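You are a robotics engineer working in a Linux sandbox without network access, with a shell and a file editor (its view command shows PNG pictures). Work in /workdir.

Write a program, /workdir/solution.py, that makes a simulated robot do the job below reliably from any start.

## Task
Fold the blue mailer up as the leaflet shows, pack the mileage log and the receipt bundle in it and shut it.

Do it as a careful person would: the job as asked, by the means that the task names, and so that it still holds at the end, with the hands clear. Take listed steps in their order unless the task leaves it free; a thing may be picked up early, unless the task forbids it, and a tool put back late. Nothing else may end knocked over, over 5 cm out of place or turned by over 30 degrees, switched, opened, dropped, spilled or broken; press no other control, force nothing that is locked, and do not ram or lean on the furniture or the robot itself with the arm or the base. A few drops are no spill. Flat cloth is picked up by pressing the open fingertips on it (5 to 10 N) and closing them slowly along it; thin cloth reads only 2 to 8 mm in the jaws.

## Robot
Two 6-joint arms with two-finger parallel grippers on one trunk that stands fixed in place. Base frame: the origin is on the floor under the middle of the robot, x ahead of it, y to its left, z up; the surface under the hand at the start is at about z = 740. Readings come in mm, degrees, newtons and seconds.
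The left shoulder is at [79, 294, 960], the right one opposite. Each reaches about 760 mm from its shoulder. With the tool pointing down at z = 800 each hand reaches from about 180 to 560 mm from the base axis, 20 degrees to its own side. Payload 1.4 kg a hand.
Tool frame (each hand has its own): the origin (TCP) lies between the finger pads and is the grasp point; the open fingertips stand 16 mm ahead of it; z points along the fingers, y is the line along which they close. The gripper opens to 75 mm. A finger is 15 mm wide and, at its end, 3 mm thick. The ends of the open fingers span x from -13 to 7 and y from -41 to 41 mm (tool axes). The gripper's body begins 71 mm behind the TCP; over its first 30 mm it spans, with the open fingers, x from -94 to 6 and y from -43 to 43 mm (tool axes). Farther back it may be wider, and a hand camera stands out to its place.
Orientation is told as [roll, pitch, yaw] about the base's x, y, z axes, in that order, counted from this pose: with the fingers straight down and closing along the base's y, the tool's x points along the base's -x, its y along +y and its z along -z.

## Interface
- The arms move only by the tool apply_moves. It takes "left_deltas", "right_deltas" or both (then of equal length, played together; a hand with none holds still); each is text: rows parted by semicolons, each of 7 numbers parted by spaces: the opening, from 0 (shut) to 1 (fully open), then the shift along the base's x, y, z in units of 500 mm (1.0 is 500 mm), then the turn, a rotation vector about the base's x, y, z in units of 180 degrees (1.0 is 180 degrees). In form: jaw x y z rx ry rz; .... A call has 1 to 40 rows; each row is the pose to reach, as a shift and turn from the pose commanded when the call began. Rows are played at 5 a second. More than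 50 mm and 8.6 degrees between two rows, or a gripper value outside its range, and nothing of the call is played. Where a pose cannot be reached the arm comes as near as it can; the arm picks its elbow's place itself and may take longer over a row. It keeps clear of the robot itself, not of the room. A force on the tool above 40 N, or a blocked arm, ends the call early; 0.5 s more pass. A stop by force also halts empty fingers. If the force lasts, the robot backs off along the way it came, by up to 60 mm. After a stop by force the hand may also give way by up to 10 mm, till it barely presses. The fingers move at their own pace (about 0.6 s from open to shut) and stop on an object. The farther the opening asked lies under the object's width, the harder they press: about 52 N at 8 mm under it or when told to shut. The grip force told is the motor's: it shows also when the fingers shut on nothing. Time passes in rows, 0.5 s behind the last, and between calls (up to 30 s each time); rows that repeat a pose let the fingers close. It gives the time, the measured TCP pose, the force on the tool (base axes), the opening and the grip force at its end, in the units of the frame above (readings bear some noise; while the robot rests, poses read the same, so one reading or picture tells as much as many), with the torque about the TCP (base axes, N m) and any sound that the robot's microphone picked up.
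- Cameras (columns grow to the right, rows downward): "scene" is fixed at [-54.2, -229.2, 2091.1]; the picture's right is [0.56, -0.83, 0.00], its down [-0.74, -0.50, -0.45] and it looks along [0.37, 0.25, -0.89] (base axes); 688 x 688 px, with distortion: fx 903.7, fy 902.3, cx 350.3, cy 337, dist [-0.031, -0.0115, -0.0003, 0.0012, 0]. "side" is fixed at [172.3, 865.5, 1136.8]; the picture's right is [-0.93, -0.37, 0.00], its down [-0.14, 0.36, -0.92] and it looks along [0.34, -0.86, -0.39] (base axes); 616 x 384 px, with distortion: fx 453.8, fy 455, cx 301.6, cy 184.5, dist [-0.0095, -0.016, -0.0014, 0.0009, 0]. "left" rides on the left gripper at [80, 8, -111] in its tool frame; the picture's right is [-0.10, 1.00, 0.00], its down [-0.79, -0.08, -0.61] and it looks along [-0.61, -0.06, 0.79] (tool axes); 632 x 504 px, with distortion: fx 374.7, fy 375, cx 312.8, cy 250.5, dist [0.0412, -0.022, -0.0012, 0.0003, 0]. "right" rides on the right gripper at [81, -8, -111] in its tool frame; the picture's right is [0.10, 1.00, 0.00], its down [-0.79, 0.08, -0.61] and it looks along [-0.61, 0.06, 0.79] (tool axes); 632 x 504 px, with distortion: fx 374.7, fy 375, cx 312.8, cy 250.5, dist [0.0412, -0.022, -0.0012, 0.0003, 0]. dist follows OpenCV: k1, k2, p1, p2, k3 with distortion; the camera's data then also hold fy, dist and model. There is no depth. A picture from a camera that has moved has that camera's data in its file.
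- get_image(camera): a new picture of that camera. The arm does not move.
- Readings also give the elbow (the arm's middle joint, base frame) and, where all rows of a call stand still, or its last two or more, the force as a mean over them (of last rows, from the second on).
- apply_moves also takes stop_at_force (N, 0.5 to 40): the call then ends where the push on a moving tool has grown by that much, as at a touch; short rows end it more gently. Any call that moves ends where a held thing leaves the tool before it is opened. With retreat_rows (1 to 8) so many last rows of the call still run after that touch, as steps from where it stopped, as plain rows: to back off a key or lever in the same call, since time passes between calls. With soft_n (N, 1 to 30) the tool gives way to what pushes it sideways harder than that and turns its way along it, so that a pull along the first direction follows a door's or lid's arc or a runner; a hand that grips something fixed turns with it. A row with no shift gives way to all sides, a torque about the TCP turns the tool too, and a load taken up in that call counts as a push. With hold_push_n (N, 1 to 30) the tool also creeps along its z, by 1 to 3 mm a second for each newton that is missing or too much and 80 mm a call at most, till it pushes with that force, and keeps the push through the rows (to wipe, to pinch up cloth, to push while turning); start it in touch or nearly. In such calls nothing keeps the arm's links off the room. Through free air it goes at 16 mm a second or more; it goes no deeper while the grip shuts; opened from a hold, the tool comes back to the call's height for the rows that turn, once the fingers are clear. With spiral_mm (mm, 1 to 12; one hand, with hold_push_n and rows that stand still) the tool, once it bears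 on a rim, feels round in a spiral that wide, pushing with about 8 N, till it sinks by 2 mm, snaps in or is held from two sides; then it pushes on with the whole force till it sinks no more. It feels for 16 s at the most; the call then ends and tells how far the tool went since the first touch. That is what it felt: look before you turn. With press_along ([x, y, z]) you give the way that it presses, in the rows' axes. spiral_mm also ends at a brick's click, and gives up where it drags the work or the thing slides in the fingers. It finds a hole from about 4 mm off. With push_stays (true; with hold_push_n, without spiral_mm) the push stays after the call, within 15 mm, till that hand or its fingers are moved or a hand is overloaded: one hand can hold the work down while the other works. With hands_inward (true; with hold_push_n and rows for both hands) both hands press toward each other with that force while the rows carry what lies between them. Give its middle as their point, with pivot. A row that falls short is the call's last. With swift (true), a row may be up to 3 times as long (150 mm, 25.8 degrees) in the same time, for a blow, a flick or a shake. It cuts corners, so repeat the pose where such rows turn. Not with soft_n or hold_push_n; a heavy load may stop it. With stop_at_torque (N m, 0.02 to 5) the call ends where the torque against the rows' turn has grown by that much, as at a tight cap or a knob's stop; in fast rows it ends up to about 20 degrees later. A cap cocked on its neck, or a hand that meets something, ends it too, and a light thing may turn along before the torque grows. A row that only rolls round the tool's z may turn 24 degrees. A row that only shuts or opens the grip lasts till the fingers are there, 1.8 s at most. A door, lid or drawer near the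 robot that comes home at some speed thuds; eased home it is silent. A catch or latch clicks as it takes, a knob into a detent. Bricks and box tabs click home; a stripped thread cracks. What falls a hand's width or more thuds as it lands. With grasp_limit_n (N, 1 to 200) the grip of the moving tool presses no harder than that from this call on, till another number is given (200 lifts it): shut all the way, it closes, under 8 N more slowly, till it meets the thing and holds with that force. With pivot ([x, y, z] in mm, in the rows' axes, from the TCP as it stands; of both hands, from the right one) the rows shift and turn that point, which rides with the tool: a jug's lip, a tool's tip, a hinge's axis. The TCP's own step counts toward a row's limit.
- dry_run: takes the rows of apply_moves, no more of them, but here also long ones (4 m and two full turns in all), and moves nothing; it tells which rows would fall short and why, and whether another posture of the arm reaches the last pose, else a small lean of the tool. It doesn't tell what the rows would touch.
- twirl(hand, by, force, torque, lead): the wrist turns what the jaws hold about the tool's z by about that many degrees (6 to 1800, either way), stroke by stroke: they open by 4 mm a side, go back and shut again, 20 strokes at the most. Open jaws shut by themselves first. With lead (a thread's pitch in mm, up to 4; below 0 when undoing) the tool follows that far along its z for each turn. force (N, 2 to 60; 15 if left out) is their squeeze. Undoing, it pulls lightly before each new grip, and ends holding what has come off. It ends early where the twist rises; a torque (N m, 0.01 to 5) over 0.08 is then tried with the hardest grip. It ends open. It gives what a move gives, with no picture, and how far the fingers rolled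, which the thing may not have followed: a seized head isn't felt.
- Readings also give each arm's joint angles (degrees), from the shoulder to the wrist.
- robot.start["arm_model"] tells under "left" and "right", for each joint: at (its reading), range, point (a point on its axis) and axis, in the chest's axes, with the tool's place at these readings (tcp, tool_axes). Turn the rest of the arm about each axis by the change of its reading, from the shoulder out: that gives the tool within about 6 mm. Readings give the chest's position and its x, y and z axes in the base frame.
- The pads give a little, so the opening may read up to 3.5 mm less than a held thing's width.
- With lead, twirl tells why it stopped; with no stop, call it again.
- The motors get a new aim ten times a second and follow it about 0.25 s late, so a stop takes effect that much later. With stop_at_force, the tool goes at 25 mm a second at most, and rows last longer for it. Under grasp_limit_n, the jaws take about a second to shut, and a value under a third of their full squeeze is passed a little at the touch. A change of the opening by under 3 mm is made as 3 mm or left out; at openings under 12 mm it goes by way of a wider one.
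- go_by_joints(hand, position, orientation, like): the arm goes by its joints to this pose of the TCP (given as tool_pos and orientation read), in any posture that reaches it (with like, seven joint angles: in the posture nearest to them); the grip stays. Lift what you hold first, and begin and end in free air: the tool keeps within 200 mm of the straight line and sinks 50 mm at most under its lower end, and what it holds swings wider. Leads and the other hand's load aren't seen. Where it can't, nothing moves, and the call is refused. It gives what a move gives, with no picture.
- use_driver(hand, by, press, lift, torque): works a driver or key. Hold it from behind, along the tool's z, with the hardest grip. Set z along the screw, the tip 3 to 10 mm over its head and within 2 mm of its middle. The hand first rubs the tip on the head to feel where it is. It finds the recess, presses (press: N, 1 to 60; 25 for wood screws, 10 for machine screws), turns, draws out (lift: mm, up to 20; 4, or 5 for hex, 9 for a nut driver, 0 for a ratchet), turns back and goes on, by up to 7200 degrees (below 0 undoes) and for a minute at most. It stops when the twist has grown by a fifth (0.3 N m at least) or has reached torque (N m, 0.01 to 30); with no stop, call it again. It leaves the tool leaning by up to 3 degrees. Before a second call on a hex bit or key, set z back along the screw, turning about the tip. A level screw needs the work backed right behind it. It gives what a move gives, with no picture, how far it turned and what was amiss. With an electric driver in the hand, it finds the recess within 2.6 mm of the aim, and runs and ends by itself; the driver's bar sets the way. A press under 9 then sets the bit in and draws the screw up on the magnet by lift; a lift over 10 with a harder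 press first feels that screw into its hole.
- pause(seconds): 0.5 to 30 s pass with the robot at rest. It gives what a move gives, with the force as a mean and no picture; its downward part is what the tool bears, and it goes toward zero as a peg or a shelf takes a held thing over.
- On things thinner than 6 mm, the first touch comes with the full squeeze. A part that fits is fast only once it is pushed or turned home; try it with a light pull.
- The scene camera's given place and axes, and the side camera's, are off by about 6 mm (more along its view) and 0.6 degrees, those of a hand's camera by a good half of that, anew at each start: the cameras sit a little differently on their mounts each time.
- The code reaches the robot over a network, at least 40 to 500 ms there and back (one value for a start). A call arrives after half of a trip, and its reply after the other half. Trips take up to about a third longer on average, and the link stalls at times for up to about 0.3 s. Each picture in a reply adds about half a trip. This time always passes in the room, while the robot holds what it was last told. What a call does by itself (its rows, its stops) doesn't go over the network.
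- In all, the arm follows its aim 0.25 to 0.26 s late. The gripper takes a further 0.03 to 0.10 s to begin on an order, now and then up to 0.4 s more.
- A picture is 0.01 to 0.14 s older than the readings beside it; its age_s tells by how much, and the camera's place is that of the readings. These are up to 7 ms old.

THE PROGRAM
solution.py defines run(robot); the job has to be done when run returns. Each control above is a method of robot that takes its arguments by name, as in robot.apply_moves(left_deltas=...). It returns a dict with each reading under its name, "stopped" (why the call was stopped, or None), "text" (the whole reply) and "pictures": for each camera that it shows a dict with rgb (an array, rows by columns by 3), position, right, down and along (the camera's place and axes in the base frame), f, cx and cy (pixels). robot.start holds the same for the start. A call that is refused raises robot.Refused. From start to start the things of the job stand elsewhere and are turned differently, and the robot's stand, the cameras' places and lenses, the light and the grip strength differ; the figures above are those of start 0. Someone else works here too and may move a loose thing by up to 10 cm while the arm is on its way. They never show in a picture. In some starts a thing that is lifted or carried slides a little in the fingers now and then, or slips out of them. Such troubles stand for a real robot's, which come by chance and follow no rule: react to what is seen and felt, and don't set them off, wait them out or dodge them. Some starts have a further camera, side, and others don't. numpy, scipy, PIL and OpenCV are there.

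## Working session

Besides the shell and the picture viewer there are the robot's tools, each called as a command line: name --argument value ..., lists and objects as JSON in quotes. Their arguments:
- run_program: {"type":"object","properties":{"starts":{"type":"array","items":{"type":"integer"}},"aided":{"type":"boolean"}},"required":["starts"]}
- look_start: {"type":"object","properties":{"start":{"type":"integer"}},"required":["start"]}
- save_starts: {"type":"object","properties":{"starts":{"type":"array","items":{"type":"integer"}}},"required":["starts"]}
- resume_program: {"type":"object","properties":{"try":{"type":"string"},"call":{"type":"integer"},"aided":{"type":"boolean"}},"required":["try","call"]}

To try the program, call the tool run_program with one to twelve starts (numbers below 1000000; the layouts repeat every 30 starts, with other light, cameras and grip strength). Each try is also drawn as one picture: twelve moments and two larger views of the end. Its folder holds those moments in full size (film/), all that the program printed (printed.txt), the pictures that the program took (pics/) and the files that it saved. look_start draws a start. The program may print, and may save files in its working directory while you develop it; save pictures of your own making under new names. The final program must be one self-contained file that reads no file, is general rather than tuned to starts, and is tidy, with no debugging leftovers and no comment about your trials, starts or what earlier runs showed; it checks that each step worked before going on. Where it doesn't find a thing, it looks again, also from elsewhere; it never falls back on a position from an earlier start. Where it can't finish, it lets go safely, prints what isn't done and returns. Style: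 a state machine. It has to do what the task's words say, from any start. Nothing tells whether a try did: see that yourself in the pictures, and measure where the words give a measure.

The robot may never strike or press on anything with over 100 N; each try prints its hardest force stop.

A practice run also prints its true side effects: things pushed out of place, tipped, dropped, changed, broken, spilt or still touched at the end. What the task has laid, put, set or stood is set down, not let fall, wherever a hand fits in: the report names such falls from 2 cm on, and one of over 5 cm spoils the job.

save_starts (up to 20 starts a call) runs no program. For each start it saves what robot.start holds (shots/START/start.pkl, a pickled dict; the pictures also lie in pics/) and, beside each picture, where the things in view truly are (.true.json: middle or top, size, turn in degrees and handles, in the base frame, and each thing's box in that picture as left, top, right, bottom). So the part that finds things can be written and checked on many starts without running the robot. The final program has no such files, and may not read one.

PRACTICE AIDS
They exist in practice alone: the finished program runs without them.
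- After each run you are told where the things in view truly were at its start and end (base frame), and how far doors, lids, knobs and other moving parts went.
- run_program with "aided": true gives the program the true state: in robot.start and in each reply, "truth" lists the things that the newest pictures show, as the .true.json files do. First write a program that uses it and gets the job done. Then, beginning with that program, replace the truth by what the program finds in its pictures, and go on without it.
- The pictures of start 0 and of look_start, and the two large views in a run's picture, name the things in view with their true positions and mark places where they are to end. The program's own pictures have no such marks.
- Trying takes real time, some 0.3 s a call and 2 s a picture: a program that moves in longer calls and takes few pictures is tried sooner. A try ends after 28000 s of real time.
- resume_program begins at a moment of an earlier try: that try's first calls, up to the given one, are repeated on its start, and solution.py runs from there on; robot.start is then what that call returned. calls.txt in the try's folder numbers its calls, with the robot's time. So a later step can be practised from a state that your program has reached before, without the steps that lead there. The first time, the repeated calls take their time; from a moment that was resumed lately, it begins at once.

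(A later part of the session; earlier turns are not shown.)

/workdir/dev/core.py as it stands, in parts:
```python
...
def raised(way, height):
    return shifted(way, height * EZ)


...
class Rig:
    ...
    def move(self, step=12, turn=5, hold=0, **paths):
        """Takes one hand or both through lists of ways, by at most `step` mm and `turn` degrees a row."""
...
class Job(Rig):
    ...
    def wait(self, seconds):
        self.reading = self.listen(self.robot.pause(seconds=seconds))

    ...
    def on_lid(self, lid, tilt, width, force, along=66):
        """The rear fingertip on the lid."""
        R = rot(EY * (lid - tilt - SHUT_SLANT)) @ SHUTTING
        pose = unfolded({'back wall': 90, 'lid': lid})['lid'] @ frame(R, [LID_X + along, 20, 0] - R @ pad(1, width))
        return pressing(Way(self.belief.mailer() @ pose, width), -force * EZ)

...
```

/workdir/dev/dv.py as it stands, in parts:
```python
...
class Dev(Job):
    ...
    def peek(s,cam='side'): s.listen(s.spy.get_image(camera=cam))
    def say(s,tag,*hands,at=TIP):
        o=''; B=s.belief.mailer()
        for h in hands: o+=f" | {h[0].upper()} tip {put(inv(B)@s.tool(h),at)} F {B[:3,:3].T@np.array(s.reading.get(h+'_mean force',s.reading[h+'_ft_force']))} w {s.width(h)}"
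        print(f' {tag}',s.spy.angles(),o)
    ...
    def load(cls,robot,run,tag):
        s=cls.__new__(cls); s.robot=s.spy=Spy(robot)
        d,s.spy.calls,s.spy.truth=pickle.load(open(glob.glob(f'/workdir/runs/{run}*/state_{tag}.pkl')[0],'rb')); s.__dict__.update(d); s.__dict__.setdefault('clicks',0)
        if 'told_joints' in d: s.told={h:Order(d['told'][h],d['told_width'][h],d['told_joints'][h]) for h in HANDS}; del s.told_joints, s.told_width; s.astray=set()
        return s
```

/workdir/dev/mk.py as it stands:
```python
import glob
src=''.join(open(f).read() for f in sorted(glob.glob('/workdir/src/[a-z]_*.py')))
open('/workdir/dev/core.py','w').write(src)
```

resume_program --try "080_start27" --call 261 --aided true

```text
start 27: the program ran to its end; ended at 715 s after 94 calls; force stops 0; side effects: none; picture: runs/081_start27/film.png
truly, at the start (base frame, mm): blue mailer middle [377.0, 93.0, 741.0], turned -98.0 degrees; mileage log middle [536.0, -284.0, 752.0], turned -127.0 degrees; blue mailer inside top [381.0, 93.0, 743.0], turned -98.0 degrees; receipt bundle middle [461.0, -219.0, 752.0], turned -136.0 degrees; blue mailer front wall middle [304.0, 103.0, 741.0], turned to 0.0 degrees (shut 90.0, open 0.0); blue mailer right front ear middle [292.0, 4.0, 741.0], turned to -0.0 degrees (shut 90.0, open 0.0); blue mailer right outer wall middle [362.0, -17.0, 741.0], turned to -0.0 degrees (shut 90.0, open 0.0); blue mailer left front ear middle [319.0, 202.0, 741.0], turned to -0.0 degrees (shut 90.0, open 0.0); blue mailer back wall middle [451.0, 83.0, 741.0], turned to -0.0 degrees (shut 90.0, open 0.0); blue mailer left outer wall middle [392.0, 203.0, 741.0], turned to -0.0 degrees (shut 90.0, open 0.0); blue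 mailer right wall top middle [358.0, -47.0, 741.0], turned to -0.0 degrees (shut 90.0, open 0.0); blue mailer right back ear middle [436.0, -15.0, 741.0], turned to 0.0 degrees (shut 90.0, open 0.0); blue mailer left wall top middle [396.0, 234.0, 741.0], turned to -0.0 degrees (shut 90.0, open 0.0); blue mailer right inner wall middle [354.0, -77.0, 741.0], turned to -0.0 degrees (shut 90.0, open 0.0); blue mailer left back ear middle [462.0, 183.0, 741.0], turned to 0.0 degrees (shut 90.0, open 0.0); blue mailer left inner wall middle [400.0, 264.0, 741.0], turned to -0.0 degrees (shut 90.0, open 0.0)
truly, at the end (base frame, mm): blue mailer middle [344.0, 122.0, 741.0], turned -88.0 degrees; receipt bundle middle [358.0, 126.0, 767.0], turned -90.0 degrees; blue mailer tuck flap middle [305.0, 120.0, 814.0], turned to 105.5 degrees (shut 90.0, open 0.0); blue mailer lid middle [350.0, 122.0, 817.0], turned to 61.5 degrees (shut 90.0, open 0.0); blue mailer left lid wing middle [338.0, 193.0, 800.0], turned to 90.3 degrees (shut 90.0, open 0.0); blue mailer left wall top middle [341.0, 202.0, 797.0], turned to 90.2 degrees (shut 90.0, open 0.0); blue mailer front wall middle [297.0, 120.0, 769.0], turned to 89.2 degrees (shut 90.0, open 0.0); blue mailer left inner wall middle [341.0, 198.0, 770.0], turned to 89.0 degrees (shut 90.0, open 0.0); blue mailer left outer wall middle [341.0, 205.0, 769.0], turned to 89.5 degrees (shut 90.0, open 0.0); blue mailer back wall middle [390.0, 123.0, 769.0], turned to 91.1 degrees (shut 90.0, open 0.0); blue mailer right wall top middle [347.0, 41.0, 796.0], turned to 94.3 degrees (shut 90.0, open 0.0); blue mailer right inner wall middle [347.0, 45.0, 769.0], turned to 84.9 degrees (shut 90.0, open 0.0); blue mailer right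 outer wall middle [347.0, 38.0, 769.0], turned to 89.5 degrees (shut 90.0, open 0.0); records tray middle [499.0, -251.0, 745.0], turned -131.0 degrees; mailer leaflet middle [747.0, 159.0, 873.0], turned -105.0 degrees
truly, parts that move: blue mailer front wall turns from 90 (shut) to 0 (open) degrees: 0 at the start, 0 to 91.4 on the way, 89.2 at the end; blue mailer right front ear turns from 90 (shut) to 0 (open) degrees: -0 at the start, -0 to 89.4 on the way, 89.4 at the end; blue mailer right outer wall turns from 90 (shut) to 0 (open) degrees: -0 at the start, -0 to 89.5 on the way, 89.5 at the end; blue mailer left front ear turns from 90 (shut) to 0 (open) degrees: -0 at the start, -0 to 89.4 on the way, 89.4 at the end; blue mailer back wall turns from 90 (shut) to 0 (open) degrees: -0 at the start, -0 to 91.4 on the way, 91.1 at the end; blue mailer left outer wall turns from 90 (shut) to 0 (open) degrees: -0 at the start, -0 to 89.5 on the way, 89.5 at the end; blue mailer right wall top turns from 90 (shut) to 0 (open) degrees: -0 at the start, -0 to 94.4 on the way, 94.3 at the end; blue mailer right back ear turns from 90 (shut) to 0 (open) degrees: 0 at the start, 0 to 89.4 on the way, 89.4 at the end
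```

```bash
cd /workdir; export S='s/ (fw|bw|[lr][fb]e|[lr]ow|[lr]wt|[lr]iw)=[0-9]+//g; s/\.0([],])/\1/g'; W=220 ./lg | grep -v '^\['; ls runs/081*/ | head -50
```

```text
/workdir/runs/081_start27
  look 38 right 37/39 at [361.7 118.9 740. ] 0 tilt 0 rlw=91 | TRUE box [364, 118, 741] 0 tilt 0 rlw=88
 -25 f0.0 -> -25 r43 box [364, 118, 741] 0 tilt 0 rlw=88  | R tip [ 71.9 -10.9 184.5] F [-3.6 -3.  -0.8] w 6.8
 22 f4.4 -> 16 r32 box [363, 118, 741] -1 tilt 0 tf=12 llw=1 rlw=88  | R tip [ 55.8 -14.2 177. ] F [ 0.8 -3.2 -2.1] w 28.6
 38 f5.6 -> 22 r33 box [363, 118, 741] -1 tilt 0 tf=17 llw=2 rlw=88  | R tip [ 57.3 -14.8 176.7] F [ 6.6 -1.3  2. ] w 38.6
 44 f6.3 -> 28 r33 box [363, 118, 741] -1 tilt 0 tf=23 llw=2 rlw=88  | R tip [ 55.6 -14.7 175.6] F [ 7.1 -0.7  3.8] w 41.9
 50 f7.0 -> 42 r34 box [363, 118, 742] -1 tilt 0 tf=39 llw=2 rlw=88  | R tip [ 49.9 -15.1 171.4] F [ 1.6 -4.7  1.6] w 44.3
 64 f7.2 -> 61 r34 box [363, 118, 742] -1 tilt 0 tf=67 llw=2 rlw=88  | R tip [ 45.1 -14.7 162.6] F [7.9 2.7 4.6] w 50.2
 83 f7.1 -> 92 r41 box [363, 118, 742] -1 tilt 0 tf=101 llw=2 rlw=88  | R tip [ 36.8 -15.3 144.4] F [1.3 0.1 3.7] w 55.9
 114 f5.9 -> 127 r45 box [363, 118, 741] -1 tilt 0 tf=132 llw=2 rlw=88  | R tip [ 39.3 -20.3 118.8] F [0.7 1.7 2.6] w 52.9
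 138 f5.9 -> 154 r46 box [363, 118, 742] -1 tilt 0 tf=153 llw=1 rlw=88  | R tip [ 46.1 -20.9 104.7] F [-4.7 -2.1  0.5] w 35.9
 150 f5.9 -> 152 r51 box [362, 118, 742] -1 tilt 0 tf=156 llw=1 rlw=88  | R tip [ 36.  -20.2 100.8] F [6.1 3.6 2.5] w 23.0
 130 f2.9 -> 139 r54 box [363, 117, 742] -1 tilt 0 tf=133 llw=1 rlw=88  | R tip [ 32.6 -23.1 105.2] F [-2.9 -1.6  0.2] w 38.3
 85 f0.0 -> 98 r50 box [363, 117, 742] 0 tilt 0 l=-1 tf=87 rlw=88  | R tip [ 25.3 -19.7 139.2] F [-1.3  0.  -0.8] w 51.0
 tuck box [363, 117, 742] 0 tilt 0 l=-1 tf=79 rlw=88  | R tip [ 33.1 -40.7 185.3] F [ 0.7 -0.  -0.8] w 51.0
  look 40 right 38/49 at [361.1 121.7 741.5] -1 tilt 0 tf=91 rlw=88 | TRUE box [363, 117, 741] 0 tilt 0 l=-1 tf=79 rlw=88
 held box [363, 117, 741] -2 tilt 0 tf=79 rlw=88  | R tip [-47.  -41.8  13. ] F [-0.7 -0.   7.7] w 2.2
  look 42 left 48/52 at [360.  119.5 740.2] -1 tilt 0 tf=85 rlw=88 | TRUE box [363, 117, 741] -2 tilt 0 l=-1 rlw=88
 -25 f0.0 -> -25 r34 box [364, 117, 741] -2 tilt 0 rlw=88  | L tip [ 65.8 103.   98.2] F [ 1.2  0.1 -0.1] w 6.2
 22 f3.2 -> 30 r36 box [364, 117, 743] -2 tilt 1 llw=20 rlw=88  | L tip [ 44.  103.4  97.7] F [ 3.9  1.1 -1. ] w 26.7
 52 f2.5 -> 46 r35 box [363, 117, 743] -2 tilt 1 llw=41 rlw=88  | L tip [43.2 96.1 98.2] F [ 2.8  3.5 -1.4] w 40.2
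 68 f2.9 -> 67 r36 box [363, 117, 742] -2 tilt 0 l=4 llw=72  | L tip [38.  85.7 98. ] F [ 1.8  3.1 -0.2] w 45.9
 89 f2.8 -> 90 r37 box [363, 117, 742] -2 tilt 0 l=1 tf=80 llw=96  | L tip [35.5 71.4 99.2] F [0.5 2.1 0.2] w 48.9
 112 f2.7 -> 111 r34 box [363, 117, 742] -2 tilt 0 tf=80 llw=114  | L tip [39.7 59.7 99.4] F [ 0.2  2.6 -0.4] w 46.2
 132 f3.0 -> 132 r32 box [363, 117, 741] -2 tilt 0 l=-1 tf=80 llw=131  | L tip [ 45.1  50.1 100.4] F [ 0.6  1.4 -0.3] w 41.0
 138 f3.0 -> 138 r32 box [363, 117, 741] -2 tilt 0 l=-3 tf=80 llw=134  | L tip [ 43.1  48.5 101.8] F [0.7 1.2 0.3] w 31.3
 150 f3.0 -> 148 r32 box [363, 117, 741] -2 tilt 0 tf=80 llw=151  | L tip [ 41.5  45.3 100.9] F [-0.2  2.4 -0.1] w 19.2
 130 f1.5 -> 131 r36 box [363, 117, 741] -2 tilt 0 tf=80 llw=136  | L tip [ 38.2  48.7 101.7] F [-1.7 -0.8 -0.2] w 32.9
 85 f0.0 -> 83 r35 box [363, 117, 741] -2 tilt 0 tf=80 llw=95  | L tip [ 35.6  76.4 102.1] F [-0.2 -1.  -0.3] w 44.0
 lwing box [363, 117, 741] -2 tilt 0 tf=80 llw=90 rlw=88 
 shut box [363, 117, 741] -2 tilt 0 tf=80 llw=90 rlw=88  | L tip [ 39.3  21.6 176.8] F [-2.   1.3 -0.6] w 47.0
  look 45 left 60/70 at [358.3 119.3 741.5] 0 tilt 0 tf=83 llw=89 rlw=87 | TRUE box [363, 117, 741] -2 tilt 0 tf=80 llw=90 rlw=88
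 shut box [363, 117, 741] -2 tilt 0 l=4 tf=126 llw=90 rlw=88  | L tip [ 31.9  23.2 122.9] F [ 3.9 -2.5  3.1] w 29.4
 shut box [354, 117, 741] -1 tilt 0 l=11 tf=134 llw=90 rlw=88  | L tip [ 10.1  23.7 116.3] F [2.4 0.5 2.6] w 29.4
 shut box [354, 117, 741] -1 tilt 0 l=29 tf=137 llw=90 rlw=88  | L tip [ -6.9  22.7 103.7] F [1.  0.6 4.3] w 29.7
 shut box [352, 118, 741] 0 tilt 0 l=56 tf=135 llw=90 rlw=88  | L tip [-25.6  22.3  79.6] F [-0.7  2.4  6. ] w 30.8
   >> 701.0 ['stopped in row 1 (left hand): the held thing left the tool; the commanded pose is now the measured one']
 shut box [352, 118, 741] 0 tilt 0 l=75 tf=133 llw=90 rlw=88  | L tip [-33.5  21.9  62.3] F [1.4 0.2 2.5] w 28.1
 shut box [349, 119, 741] 1 tilt 0 l=73 tf=103 llw=90 rlw=88  | L tip [-42.4  23.2  70.2] F [ 0.5 -0.5  1.3] w 50.5
 shut box [349, 119, 741] 1 tilt 0 l=92 tf=93 llw=90 rlw=89  | L tip [-45.2  23.8  55.3] F [-1.8  0.6 13.1] w 50.5
 end box [344, 122, 741] 2 tilt 0 l=62 tf=106 llw=90 rlw=88 
tuck=292 held=301 lwing=333 shut=352 
calls.txt
film
film.png
log.txt
pics
printed.txt
snap_038_right.pkl
snap_039_side.pkl
snap_040_right.pkl
snap_041_side.pkl
snap_042_left.pkl
snap_043_side.pkl
snap_044_side.pkl
snap_045_left.pkl
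snap_046_side.pkl
snap_047_side.pkl
snap_048_side.pkl
snap_049_side.pkl
snap_050_side.pkl
snap_051_side.pkl
snap_052_side.pkl
snap_053_side.pkl
solution.py
state_held.pkl
state_lwing.pkl
state_shut.pkl
state_tuck.pkl
```

```bash
cd /workdir; python3 dev/sheet.py -r 081 -s 48 53 -c side -n 3 -w 450; tail -12 runs/081*/calls.txt | cut -c1-200; cat runs/081*/printed.txt | tail -20 | cut -c1-250
```

```text
/workdir/runs/081_start27
344 699.6 s apply_moves
345 699.7 s get_image
346 701.0 s apply_moves
347 702.8 s apply_moves
348 702.9 s get_image
349 706.5 s apply_moves
350 706.6 s get_image
351 709.0 s apply_moves
352 709.1 s get_image
353 711.2 s apply_moves
354 714.8 s pause
355 715.0 s get_image
```

View /workdir/pics/v.png

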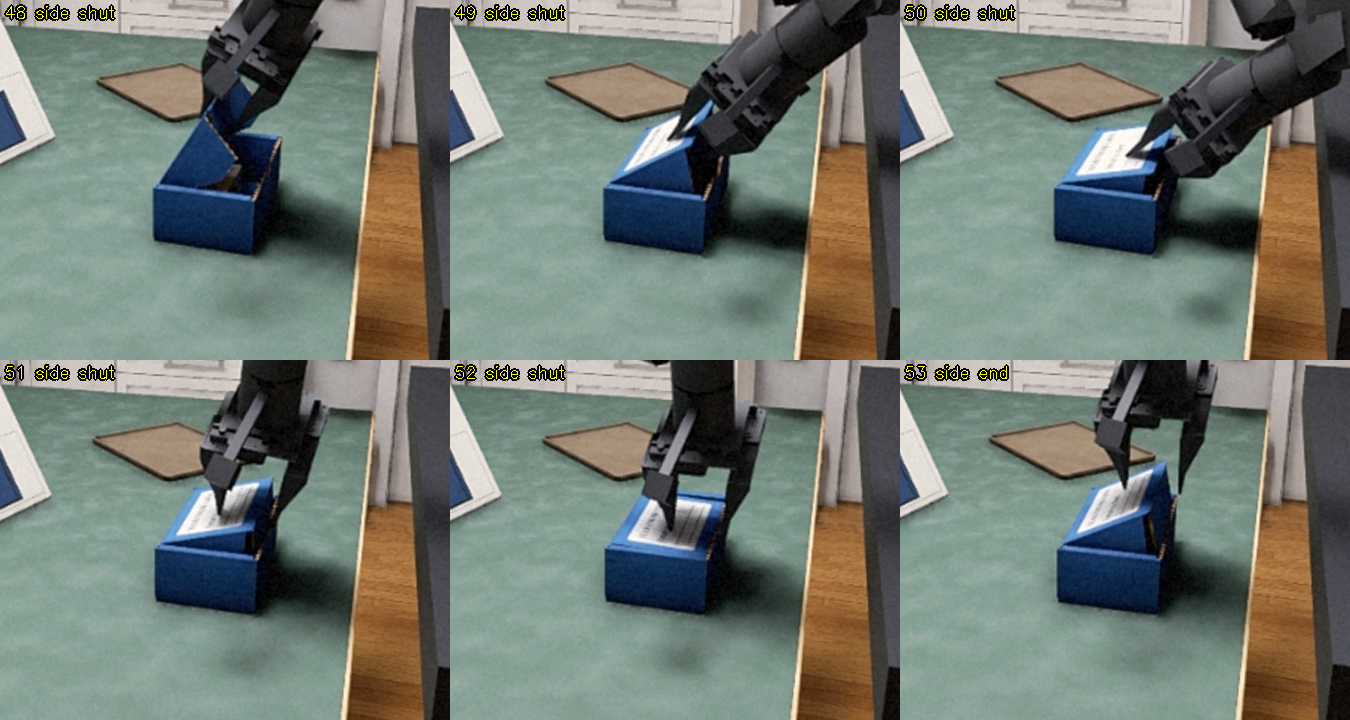

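```bash
cd /workdir; cat > dev/exp.py <<'E'
from dv import *
def run(robot):
    g=Dev.load(robot,'081','shut'); b=g.belief
    def st(t,*h,c='side'): g.peek(c); g.say(t,*h)
    for f in (16,24):
        g.move(step=4,hold=2,left=[g.on_lid(90,0,50,f)]); st(f'press {f}','left')
    g.wait(30); st('held','left')
    g.move(step=4,hold=2,left=[g.on_lid(90,0,50,3)]); st('ease','left')
    w=g.goal['left']
    for h in (0,3,6,10,15,22,30,45):
        g.move(step=2,hold=2,left=[raised(w,h)]); st(f'up {h}','left')
    g.wait(10); st('end')
E
cd dev; python3 mk.py; ls ../pics | head -50; python3 - <<'E'
import cv2,glob,json
print(open('/workdir/shots/27/pics/'+sorted(__import__('os').listdir('/workdir/shots/27/pics'))[0]).read()[:200] if 0 else '')
E
```

```text
avg.png
leaf.png
sheet0.png
sheet12.png
sheet18.png
sheet24.png
sheet6.png
v.png
```

resume_program --try "081_start27" --call 352 --aided true

```text
start 27: the program ran to its end; ended at 776 s after 26 calls; force stops 0; side effects: none; picture: runs/082_start27/film.png
truly, at the start (base frame, mm): blue mailer middle [377.0, 93.0, 741.0], turned -98.0 degrees; mileage log middle [536.0, -284.0, 752.0], turned -127.0 degrees; blue mailer inside top [381.0, 93.0, 743.0], turned -98.0 degrees; receipt bundle middle [461.0, -219.0, 752.0], turned -136.0 degrees; blue mailer front wall middle [304.0, 103.0, 741.0], turned to 0.0 degrees (shut 90.0, open 0.0); blue mailer right front ear middle [292.0, 4.0, 741.0], turned to -0.0 degrees (shut 90.0, open 0.0); blue mailer right outer wall middle [362.0, -17.0, 741.0], turned to -0.0 degrees (shut 90.0, open 0.0); blue mailer left front ear middle [319.0, 202.0, 741.0], turned to -0.0 degrees (shut 90.0, open 0.0); blue mailer back wall middle [451.0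, 83.0, 741.0], turned to -0.0 degrees (shut 90.0, open 0.0); blue mailer left outer wall middle [392.0, 203.0, 741.0], turned to -0.0 degrees (shut 90.0, open 0.0); blue mailer right wall top middle [358.0, -47.0, 741.0], turned to -0.0 degrees (shut 90.0, open 0.0); blue mailer right back ear middle [436.0, -15.0, 741.0], turned to 0.0 degrees (shut 90.0, open 0.0); blue mailer left wall top middle [396.0, 234.0, 741.0], turned to -0.0 degrees (shut 90.0, open 0.0); blue mailer right inner wall middle [354.0, -77.0, 741.0], turned to -0.0 degrees (shut 90.0, open 0.0); blue mailer left back ear middle [462.0, 183.0, 741.0], turned to 0.0 degrees (shut 90.0, open 0.0); blue mailer left inner wall middle [400.0, 264.0, 741.0], turned to -0.0 degrees (shut 90.0, open 0.0)
truly, at the end (base frame, mm): blue mailer middle [350.0, 119.0, 741.0], turned -89.0 degrees; mileage log middle [363.0, 124.0, 751.0], turned -89.0 degrees; blue mailer inside top [354.0, 119.0, 743.0], turned -89.0 degrees; receipt bundle middle [364.0, 123.0, 767.0], turned -91.0 degrees; blue mailer lid middle [351.0, 119.0, 806.0], turned to 77.2 degrees (shut 90.0, open 0.0); blue mailer tuck flap middle [306.0, 118.0, 791.0], turned to 100.0 degrees (shut 90.0, open 0.0); blue mailer left wall top middle [348.0, 199.0, 797.0], turned to 90.2 degrees (shut 90.0, open 0.0); blue mailer left lid wing middle [346.0, 191.0, 786.0], turned to 90.3 degrees (shut 90.0, open 0.0); blue mailer front wall middle [303.0, 118.0, 769.0], turned to 89.3 degrees (shut 90.0, open 0.0); blue mailer left inner wall middle [348.0, 195.0, 770.0], turned to 89.0 degrees (shut 90.0, open 0.0); blue mailer left outer wall middle [348.0, 202.0, 769.0], turned to 89.5 degrees (shut 90.0, open 0.0); blue mailer back wall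 middle [395.0, 119.0, 769.0], turned to 91.2 degrees (shut 90.0, open 0.0); blue mailer right lid wing middle [348.0, 46.0, 786.0], turned to 88.5 degrees (shut 90.0, open 0.0); blue mailer right wall top middle [351.0, 38.0, 796.0], turned to 94.3 degrees (shut 90.0, open 0.0); blue mailer right front ear middle [324.0, 38.0, 768.0], turned to 89.4 degrees (shut 90.0, open 0.0); blue mailer right inner wall middle [351.0, 42.0, 769.0], turned to 84.9 degrees (shut 90.0, open 0.0)
truly, parts that move: blue mailer front wall turns from 90 (shut) to 0 (open) degrees: 0 at the start, 0 to 91.4 on the way, 89.3 at the end; blue mailer right front ear turns from 90 (shut) to 0 (open) degrees: -0 at the start, -0 to 89.4 on the way, 89.4 at the end; blue mailer right outer wall turns from 90 (shut) to 0 (open) degrees: -0 at the start, -0 to 89.5 on the way, 89.5 at the end; blue mailer left front ear turns from 90 (shut) to 0 (open) degrees: -0 at the start, -0 to 89.4 on the way, 89.4 at the end; blue mailer back wall turns from 90 (shut) to 0 (open) degrees: -0 at the start, -0 to 91.4 on the way, 91.2 at the end; blue mailer left outer wall turns from 90 (shut) to 0 (open) degrees: -0 at the start, -0 to 89.5 on the way, 89.5 at the end; blue mailer right wall top turns from 90 (shut) to 0 (open) degrees: -0 at the start, -0 to 94.4 on the way, 94.3 at the end; blue mailer right back ear turns from 90 (shut) to 0 (open) degrees: 0 at the start, 0 to 89.4 on the way, 89.4 at the end
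```

```bash
cd /workdir; export S='s/ (fw|bw|[lr][fb]e|[lr]ow|[lr]wt|[lr]iw)=[0-9]+//g; s/\.0([],])/\1/g'; W=220 ./lg | grep -v '^\['
```

```text
/workdir/runs/082_start27
 press 16 box [349, 119, 741] 1 tilt 0 l=92 tf=93 llw=90 rlw=89  | L tip [-47.2  23.7  54.5] F [-1.7  1.  18.6] w 50.5
 press 24 box [349, 119, 741] 1 tilt 0 l=92 tf=93 llw=90 rlw=89  | L tip [-51.6  27.3  49.5] F [-1.8 -0.5 23.7] w 50.5
 held box [350, 119, 741] 1 tilt 0 l=92 tf=93 llw=90 rlw=89  | L tip [-51.4  27.3  49.5] F [-1.8 -0.2 23.6] w 50.5
 ease box [350, 119, 741] 1 tilt 0 l=92 tf=93 llw=90 rlw=89  | L tip [-45.   22.2  56.8] F [0.1 1.  6.4] w 50.5
 up 0 box [350, 119, 741] 1 tilt 0 l=92 tf=93 llw=90 rlw=89  | L tip [-44.6  22.   57.2] F [-0.4  1.1  3.6] w 50.5
 up 3 box [350, 119, 741] 1 tilt 0 l=92 tf=93 llw=90 rlw=89  | L tip [-44.4  22.4  57.3] F [-0.4  0.7  2.2] w 50.5
 up 6 box [350, 119, 741] 1 tilt 0 l=91 tf=93 llw=90 rlw=89  | L tip [-45.3  21.9  57.8] F [ 0.5  0.7 -0.7] w 50.5
 up 10 box [350, 119, 741] 1 tilt 0 l=89 tf=93 llw=90 rlw=89  | L tip [-45.7  22.4  60.6] F [0.3 0.2 0.1] w 50.5
 up 15 box [350, 119, 741] 1 tilt 0 l=82 tf=97 llw=90 rlw=89  | L tip [-46.3  22.1  66.6] F [ 0.7 -0.1  0. ] w 50.5
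 up 22 box [350, 119, 741] 1 tilt 0 l=77 tf=100 llw=90 rlw=88  | L tip [-48.8  23.5  72.4] F [-0.1  0.3 -0.7] w 50.5
 up 30 box [350, 119, 741] 1 tilt 0 l=77 tf=100 llw=90 rlw=88  | L tip [-50.   24.1  79.5] F [-0.  -0.1 -1.3] w 50.5
 up 45 box [350, 119, 741] 1 tilt 0 l=77 tf=100 llw=90 rlw=88  | L tip [-50.1  23.8  94.9] F [ 0.3  0.3 -1.6] w 50.5
 end box [350, 119, 741] 1 tilt 0 l=77 tf=100 llw=90 rlw=88 
```

View /workdir/pics/leaf.png

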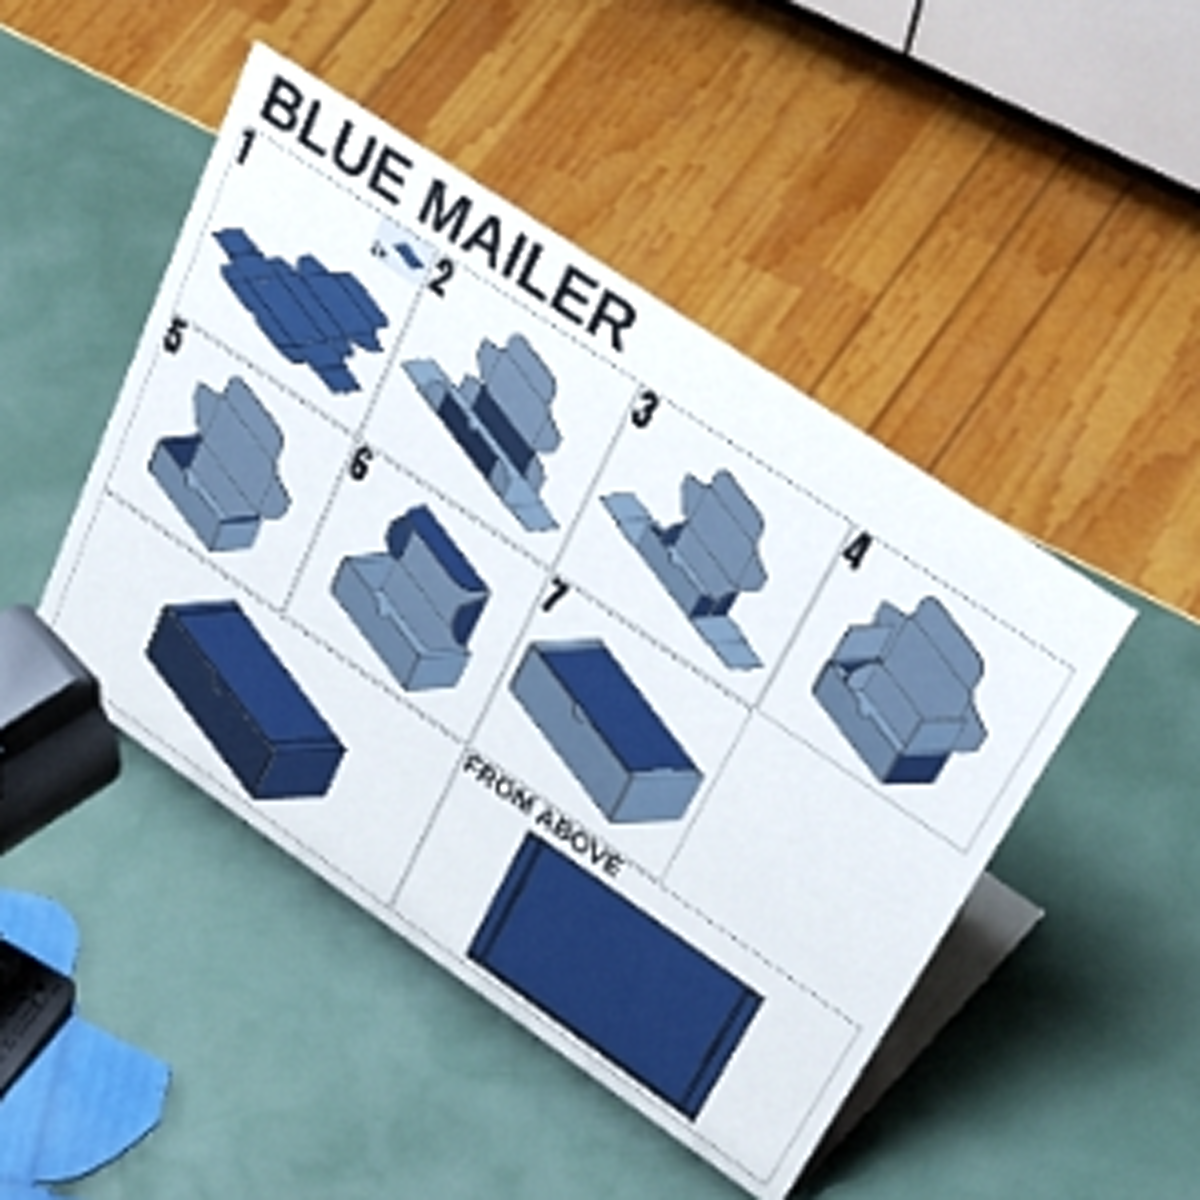

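```bash
cd /workdir; cat src/c_vision.py
```

```text
# ---------------------------------------------------------------- pictures

class Picture:
    def __init__(self, name, data):
        self.name, self.rgb = name, np.asarray(data['rgb'])
        self.pose = frame(squared_up(np.array([data['right'], data['down'], data['along']], float).T), data['position'])
        self.focal = np.array([data['f'], data.get('fy', data['f'])], float)
        self.centre = np.array([data['cx'], data['cy']], float)
        self.dist = np.array(data.get('dist', [0] * 5), float)
        r, g, b = np.moveaxis(self.rgb.astype(np.float32), 2, 0)
        light = 2 * b + g + r
        self.blue = cv2.GaussianBlur((2 * b - g - r - 0.04 * light) / (cv2.GaussianBlur(light, (0, 0), 3) + 40),
                                     (0, 0), 0.7)
        self.hidden = np.zeros(self.blue.shape, np.uint8)
        self.joints = self.mount = self.width = None

    def project(self, points):
        """Pixels of points given in the camera's own axes."""
        z = np.maximum(points[..., 2], 1e-3)
        x, y = points[..., 0] / z, points[..., 1] / z
        k1, k2, p1, p2, k3 = self.dist
        r2 = np.minimum(x * x + y * y, 2.0)
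        g = 1 + r2 * (k1 + r2 * (k2 + r2 * k3))
        return self.centre + self.focal * np.stack([x * g + 2 * p1 * x * y + p2 * (r2 + 2 * x * x),
                                                    y * g + 2 * p2 * x * y + p1 * (r2 + 2 * y * y)], -1)

    def shows(self, pixels, margin=4):
        h, w = self.blue.shape
        inside = np.all((pixels > margin) & (pixels < [w - 1 - margin, h - 1 - margin]), -1)
        index = np.clip(pixels, 0, [w - 1, h - 1]).astype(int)
        return inside & (self.hidden[index[..., 1], index[..., 0]] == 0)

    def hide(self, hulls, grow=15):
        """Marks what lies behind convex bodies, given in the camera's axes."""
        mask = np.zeros_like(self.hidden)
        for hull in hulls:
            if hull[:, 2].min() > 5:
                cv2.fillConvexPoly(mask, cv2.convexHull(np.clip(self.project(hull), -3e3, 3e3).astype(np.int32)), 1)
        self.hidden |= cv2.dilate(mask, np.ones((grow, grow), np.uint8))


def sample(image, pixels):
    pixels = pixels.astype(np.float32)
    return cv2.remap(image, pixels[..., 0], pixels[..., 1], cv2.INTER_LINEAR, borderMode=cv2.BORDER_REPLICATE)


def edge_response(image, pixels, normals, radius):
    """How much the image falls off across each edge at offsets from -radius to radius, and its value beyond."""
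    offsets = np.arange(-radius - 2, radius + 3.0)
    line = pixels[:, None] + normals[:, None] * offsets[:, None]
    along = (normals[:, ::-1] * [-2, 2])[:, None]
    profile = (sample(image, line - along) + sample(image, line) + sample(image, line + along)) / 3
    beyond = (profile[:, 3:-1] + profile[:, 4:]) / 2
    return (profile[:, :-4] + profile[:, 1:-3]) / 2 - beyond, np.minimum(profile[:, 3:-1], profile[:, 4:])


def find_edges(image, pixels, normals, radii):
    """Offset of the best step from blue to not blue along each normal, and whether there is one."""
    radius = int(radii.max()) + 1
    step, beyond = edge_response(image, pixels, normals, radius)
    far = np.arange(-radius, radius + 1) / radii[:, None]
    score = np.where((np.abs(far) <= 1) & (beyond < 0.16), np.minimum(step, 0.3) * (1 - 0.5 * far ** 2), 0)
    score[:, 1:-1] *= (step[:, 1:-1] >= step[:, :-2]) & (step[:, 1:-1] >= step[:, 2:])
    best, rows = score[:, 1:-1].argmax(1) + 1, np.arange(len(pixels))
    a, b, c = step[rows, best - 1], step[rows, best], step[rows, best + 1]
    return best - radius + np.clip(0.5 * (a - c) / np.minimum(a - 2 * b + c, -1e-6), -1, 1), score[rows, best] > 0.05


def hand_hulls(width):
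    """The fingers, their carriage, the motor and the camera as convex bodies in the tool's frame."""
    finger = [(6, 0, 16), (6, 2, 16), (-5, 0, 16), (-5, 2, 16), (6, 0, -58), (6, 24, -58), (-70, 0, -45), (-70, 18, -45),
              (-94, 0, -60), (-94, 24, -60)]

    def block(xs, ys, zs):
        return np.array([(x, y, z) for x in xs for y in ys for z in zs], float)

    half = max(43, width / 2 + 24)
    return [(np.array(finger, float) + [0, width / 2, 0]) * [1, s, 1] for s in (1, -1)] + [
        block((6, -94), (-half, half), (-58, -82)), block((-12, -76), (-32, 32), (-82, -200)),
        block((-12, 96), (-18, 18), (-98, -130))]


def find_fingertips(picture, camera):
    """Pairs of a fingertip (tool's frame) and its pixel, found by the finger's outline."""
    light = cv2.GaussianBlur(np.log(picture.rgb[..., 1:].astype(np.float32).sum(2) + 40), (0, 0), 0.8)
    found, back = [], inv(camera)
    shifts = np.stack(np.meshgrid(np.arange(-18, 18.1, 0.5), np.arange(-18, 18.1, 0.5)), -1).reshape(-1, 2)
    for s in (1, -1):
        corners = np.array([(5.5, 6.8, -7), (5.5, 1.7, 16), (5.5, 0, 16), (-4.5, 0, 16), (-19, 0, 1)])
        corners = (corners + [0, picture.width / 2, 0]) * [1, s, 1]
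        outline = picture.project(put(back, corners))
        score = 0
        for a, b, n in zip(outline, outline[1:], (8, 3, 4, 4)):
            normal = unit((b - a)[::-1] * [-s, s])
            at = shifts[:, None] + a + (b - a) * ((np.arange(n) + 0.5) / n)[:, None]
            score = score + np.clip(sample(light, at + 1.2 * normal) - sample(light, at - 1.2 * normal), -0.1, 0.6).sum(1)
        if score.max() > 3.5:
            found.append((corners[2], outline[2] + shifts[score.argmax()]))
    return found


def find_blank(picture, camera, xs, ys, yaws):
    """Best place (x, y, yaw) of the flat blank's outline on the blue in a picture, and how well it fits."""
    step, pad = 4.0, 64
    grid = np.stack(np.meshgrid(np.arange(xs[0] - pad * step, xs[1] + pad * step + 1, step),
                                np.arange(ys[0] - pad * step, ys[1] + pad * step + 1, step), indexing='ij'), -1)
    seen = put(inv(camera), np.dstack([grid, np.full(grid.shape[:2], TABLE + CARD)]))
    pixels = picture.project(seen)
    r, g, b = np.moveaxis(sample(cv2.GaussianBlur(picture.rgb, (0, 0), 1), pixels).astype(np.float32), 2, 0)
    known = picture.shows(pixels) & (seen[..., 2] > 20)
    blue = known & (sample(picture.blue, pixels) > 0.14) & (b > 50)
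    green = known & ~blue & (g > r + 0.08 * g) & (g > 0.93 * b) & (g > 30)
    local = np.stack(np.meshgrid(*[np.arange(-pad, pad + 1) * step] * 2, indexing='ij'), -1)
    best = (-np.inf, None)
    for yaw in yaws:
        inside = (panel_at(local @ rot(EZ * yaw)[:2, :2]) != 255).astype(np.uint8)
        rim = cv2.dilate(inside, np.ones((9, 9), np.uint8)) - inside
        score = cv2.matchTemplate(blue.astype(np.float32) - green, inside.astype(np.float32) - rim, cv2.TM_CCORR)
        i, j = np.unravel_index(score.argmax(), score.shape)
        if score[i, j] / inside.sum() > best[0]:
            best = (score[i, j] / inside.sum(), flat(xs[0] + i * step, ys[0] + j * step, yaw))
    return best[1], best[0]


# ---------------------------------------------------------------- what the robot believes

Edges = namedtuple('Edges', 'panel world pixels normals gradient')


class Belief:
    """A Kalman filter over the arms' and cameras' errors, the mailer's place and its fold angles."""

    OFFSETS = {'left': slice(0, 6), 'right': slice(15, 21)}
    FOOT = {'left': slice(6, 9), 'right': slice(21, 24)}
    MOUNT = {'left': slice(9, 15), 'right': slice(24, 30), 'scene': slice(30, 36)}
    PLACE, FOLDS = slice(36, 42), slice(42, 42 + len(CREASES))

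    def __init__(self, arms):
        self.arms = arms
        per_arm = [2.2] * 6 + [3] * 3 + [3, 3, 8] + [0.3] * 3
        spread = np.array(per_arm * 2 + [6, 6, 18, 0.5, 0.5, 0.5] + [1] * 6 + [0.1] * len(CREASES))
        self.x, self.cov = np.zeros(len(spread)), np.diag(spread ** 2.0)
        self.anchor, self.root, self.last_joints = np.eye(4), 'base', {}

    def root_pose(self):
        change = self.x[self.PLACE]
        return frame(rot(change[3:]) @ self.anchor[:3, :3], self.anchor[:3, 3] + change[:3])

    def mailer(self):
        return self.root_pose() @ inv(unfolded(self.angles())[self.root])

    def put_root(self, pose, spread=None):
        self.anchor, self.x[self.PLACE] = pose, 0
        if spread is not None:
            self.cov[self.PLACE], self.cov[:, self.PLACE] = 0, 0
            self.loosen(self.PLACE, spread)

    def hang_from(self, name):
        """From now on the other panels' places follow from this one's."""
        self.put_root(self.mailer() @ unfolded(self.angles())[name])
        self.root = name

    def lay_mailer(self, shift, turn, pose=None):
        """The mailer lies on the table, about where it was believed to be."""
        pose, self.root = self.mailer() if pose is None else pose, 'base'
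        self.put_root(flat(*pose[:2, 3], heading(pose[:3, 0])), [shift, shift, 0.05, 0.05, 0.05, turn])

    def angles(self):
        return dict(zip(CREASES, self.x[self.FOLDS]))

    def angle(self, name):
        return self.x[self.FOLDS][CREASES.index(name)]

    def spread(self, name):
        return math.sqrt(np.diag(self.cov)[self.FOLDS][CREASES.index(name)])

    def expect(self, name, angle, spread):
        i = self.FOLDS.start + CREASES.index(name)
        self.x[i], self.cov[i], self.cov[:, i] = angle, 0, 0
        self.cov[i, i] = spread ** 2

    def loosen(self, part, spread):
        self.cov[part, part] += np.diag(np.square(spread))

    def tool(self, hand, joints):
        return frame(p=self.x[self.FOOT[hand]]) @ self.arms[hand].forward(joints + self.x[self.OFFSETS[hand]])

    def joints_for(self, hand, pose, near):
        offsets = self.x[self.OFFSETS[hand]]
        q, error = self.arms[hand].solve(frame(p=-self.x[self.FOOT[hand]]) @ pose, near + offsets)
        return q - offsets, error

    def mount_error(self, name):
        error = self.x[self.MOUNT[name]]
        return frame(rot(error[3:]), error[:3])

    def camera(self, picture):
        if picture.name in HANDS:
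            return self.tool(picture.name, picture.joints) @ picture.mount @ self.mount_error(picture.name)
        return picture.pose @ self.mount_error(picture.name)

    def update(self, J, residual, noise):
        gain = self.cov @ J.T @ inv(J @ self.cov @ J.T + np.eye(len(J)) * noise ** 2)
        self.x = self.x + gain @ residual
        self.cov = self.cov - gain @ J @ self.cov

    def see_fingertips(self, picture):
        part = self.MOUNT[picture.name]
        for tip, pixel in find_fingertips(picture, picture.mount @ self.mount_error(picture.name)):
            def shown(error):
                return picture.project(put(inv(picture.mount @ frame(rot(error[3:]), error[:3])), tip))
            J, error = np.zeros((2, len(self.x))), self.x[part]
            J[:, part] = np.array([(shown(error + 0.01 * e) - shown(error)) / 0.01 for e in np.eye(6)]).T
            miss = pixel - shown(error)
            if miss @ inv(J @ self.cov @ J.T + np.eye(2)) @ miss < 16:
                self.update(J, miss, 1.0)

    def edges(self, picture, camera, mailer, angles):
        """The cut edges that should show as the end of a blue face."""
        poses = {name: mailer @ pose for name, pose in unfolded(angles).items()}
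        stack, eye = np.array([poses[name] for name in NAMES])[EDGE_PANEL], camera[:3, 3]
        middle = np.einsum('nij,nj->ni', stack[:, :3, :3], EDGE_PLACE) + stack[:, :3, 3]
        out = np.einsum('nij,nj->ni', stack[:, :3, :3], EDGE_OUT)
        sight = unit(eye - middle)
        facing = np.sum(stack[:, :3, 2] * sight, 1)
        face = stack[:, :3, 2] * np.sign(facing)[:, None]
        world, back = middle + face * CARD / 2, inv(camera)
        local = put(back, world)
        pixels = picture.project(local)
        motion = np.stack([picture.project(local + 0.1 * back[:3, k]) - pixels for k in range(3)], -1) / 0.1
        along = np.einsum('nij,nj->ni', motion, np.cross(face, out))
        normals = unit(along[:, ::-1] * [-1, 1] + 1e-9)
        gradient = np.einsum('ni,nij->nj', normals, motion)
        sign = np.sign(np.sum(gradient * out, 1))[:, None]
        normals, gradient = normals * sign, gradient * sign
        cut_shows = -CARD * np.sum(gradient * face, 1) > 2
        clear = first_hit(poses, eye, middle - 1.5 * out)[1] == EDGE_PANEL
        share, _ = first_hit(poses, eye, world + 4 * unit(gradient))
        ok = clear & (np.isinf(share) | cut_shows & (share > 1.02)) & (np.abs(facing) > 0.15)
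        ok &= (local[:, 2] > 30) & picture.shows(pixels)
        return Edges(EDGE_PANEL[ok], world[ok], pixels[ok], normals[ok], gradient[ok]), poses

    def edge_jacobian(self, picture, camera, edges, poses):
        """How far each edge moves along its normal, in pixels, with each part of the state."""
        J = np.zeros((len(edges.panel), len(self.x)))

        def turning(points, axes):
            return np.radians(np.einsum('nk,njk->nj', edges.gradient, np.cross(axes, edges.world[:, None] - points)))

        J[:, self.MOUNT[picture.name]] = -np.c_[edges.gradient @ camera[:3, :3], turning(camera[:3, 3], camera[:3, :3].T)]
        if picture.name in HANDS:
            _, points, axes = self.arms[picture.name].chain(picture.joints + self.x[self.OFFSETS[picture.name]])
            J[:, self.OFFSETS[picture.name]] = -turning(points, axes)
            J[:, self.FOOT[picture.name]] = -edges.gradient
        J[:, self.PLACE] = np.c_[edges.gradient, turning(poses[self.root][:3, 3], np.eye(3))]
        hinges = np.array([put(poses[name], PANELS[name].hinge) for name in CREASES])
        axes = np.array([poses[name][:3, :3] @ np.cross(PANELS[name].out, EZ) for name in CREASES])
        J[:, self.FOLDS] = turning(hinges, axes) * (CARRIED[edges.panel] - CARRIED[NAMES.index(self.root)])
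        return J

    def see_mailer(self, picture, reach=30, prior=None):
        """Fits the mailer's edges to a picture. Returns per panel how many edge points were due and were met."""
        if picture.name in HANDS:
            moved = np.abs(picture.joints - self.last_joints.get(picture.name, picture.joints))
            self.loosen(self.OFFSETS[picture.name], 0.04 + 0.15 * np.tanh(moved / 15))
            self.last_joints[picture.name] = picture.joints
        prior, weight, cov = (self.x if prior is None else prior), inv(self.cov), self.cov
        for limit in reach * np.array([1, 0.8, 0.6, 0.45, 0.3, 0.2, 0.15, 0.1, 0.1]):
            camera = self.camera(picture)
            edges, poses = self.edges(picture, camera, self.mailer(), self.angles())
            if len(edges.panel) < 10:
                self.x = prior
                return np.zeros(len(NAMES)), np.zeros(len(NAMES))
            J = self.edge_jacobian(picture, camera, edges, poses)
            radii = np.clip(2.5 * np.sqrt(np.sum(J @ self.cov * J, 1)), 4, max(limit, 4))
            offsets, found = find_edges(picture.blue, edges.pixels, edges.normals, radii)
            found &= picture.shows(edges.pixels + offsets[:, None] * edges.normals)
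            step, scale = np.zeros(len(prior)), np.maximum(1, radii / 5)
            for _ in range(4):
                w = found / (1 + ((offsets - J @ step) / scale) ** 2) / (1.5 * scale) ** 2
                cov = inv(weight + J.T @ (J * w[:, None]))
                step = cov @ (J.T @ (w * offsets) + weight @ (prior - self.x))
            self.x = self.x + step
        self.cov = (cov + cov.T) / 2
        self.put_root(self.root_pose())
        met = found & (np.abs(offsets - J @ step) < 2)
        return np.bincount(edges.panel, minlength=len(NAMES)), np.bincount(edges.panel[met], minlength=len(NAMES))
```

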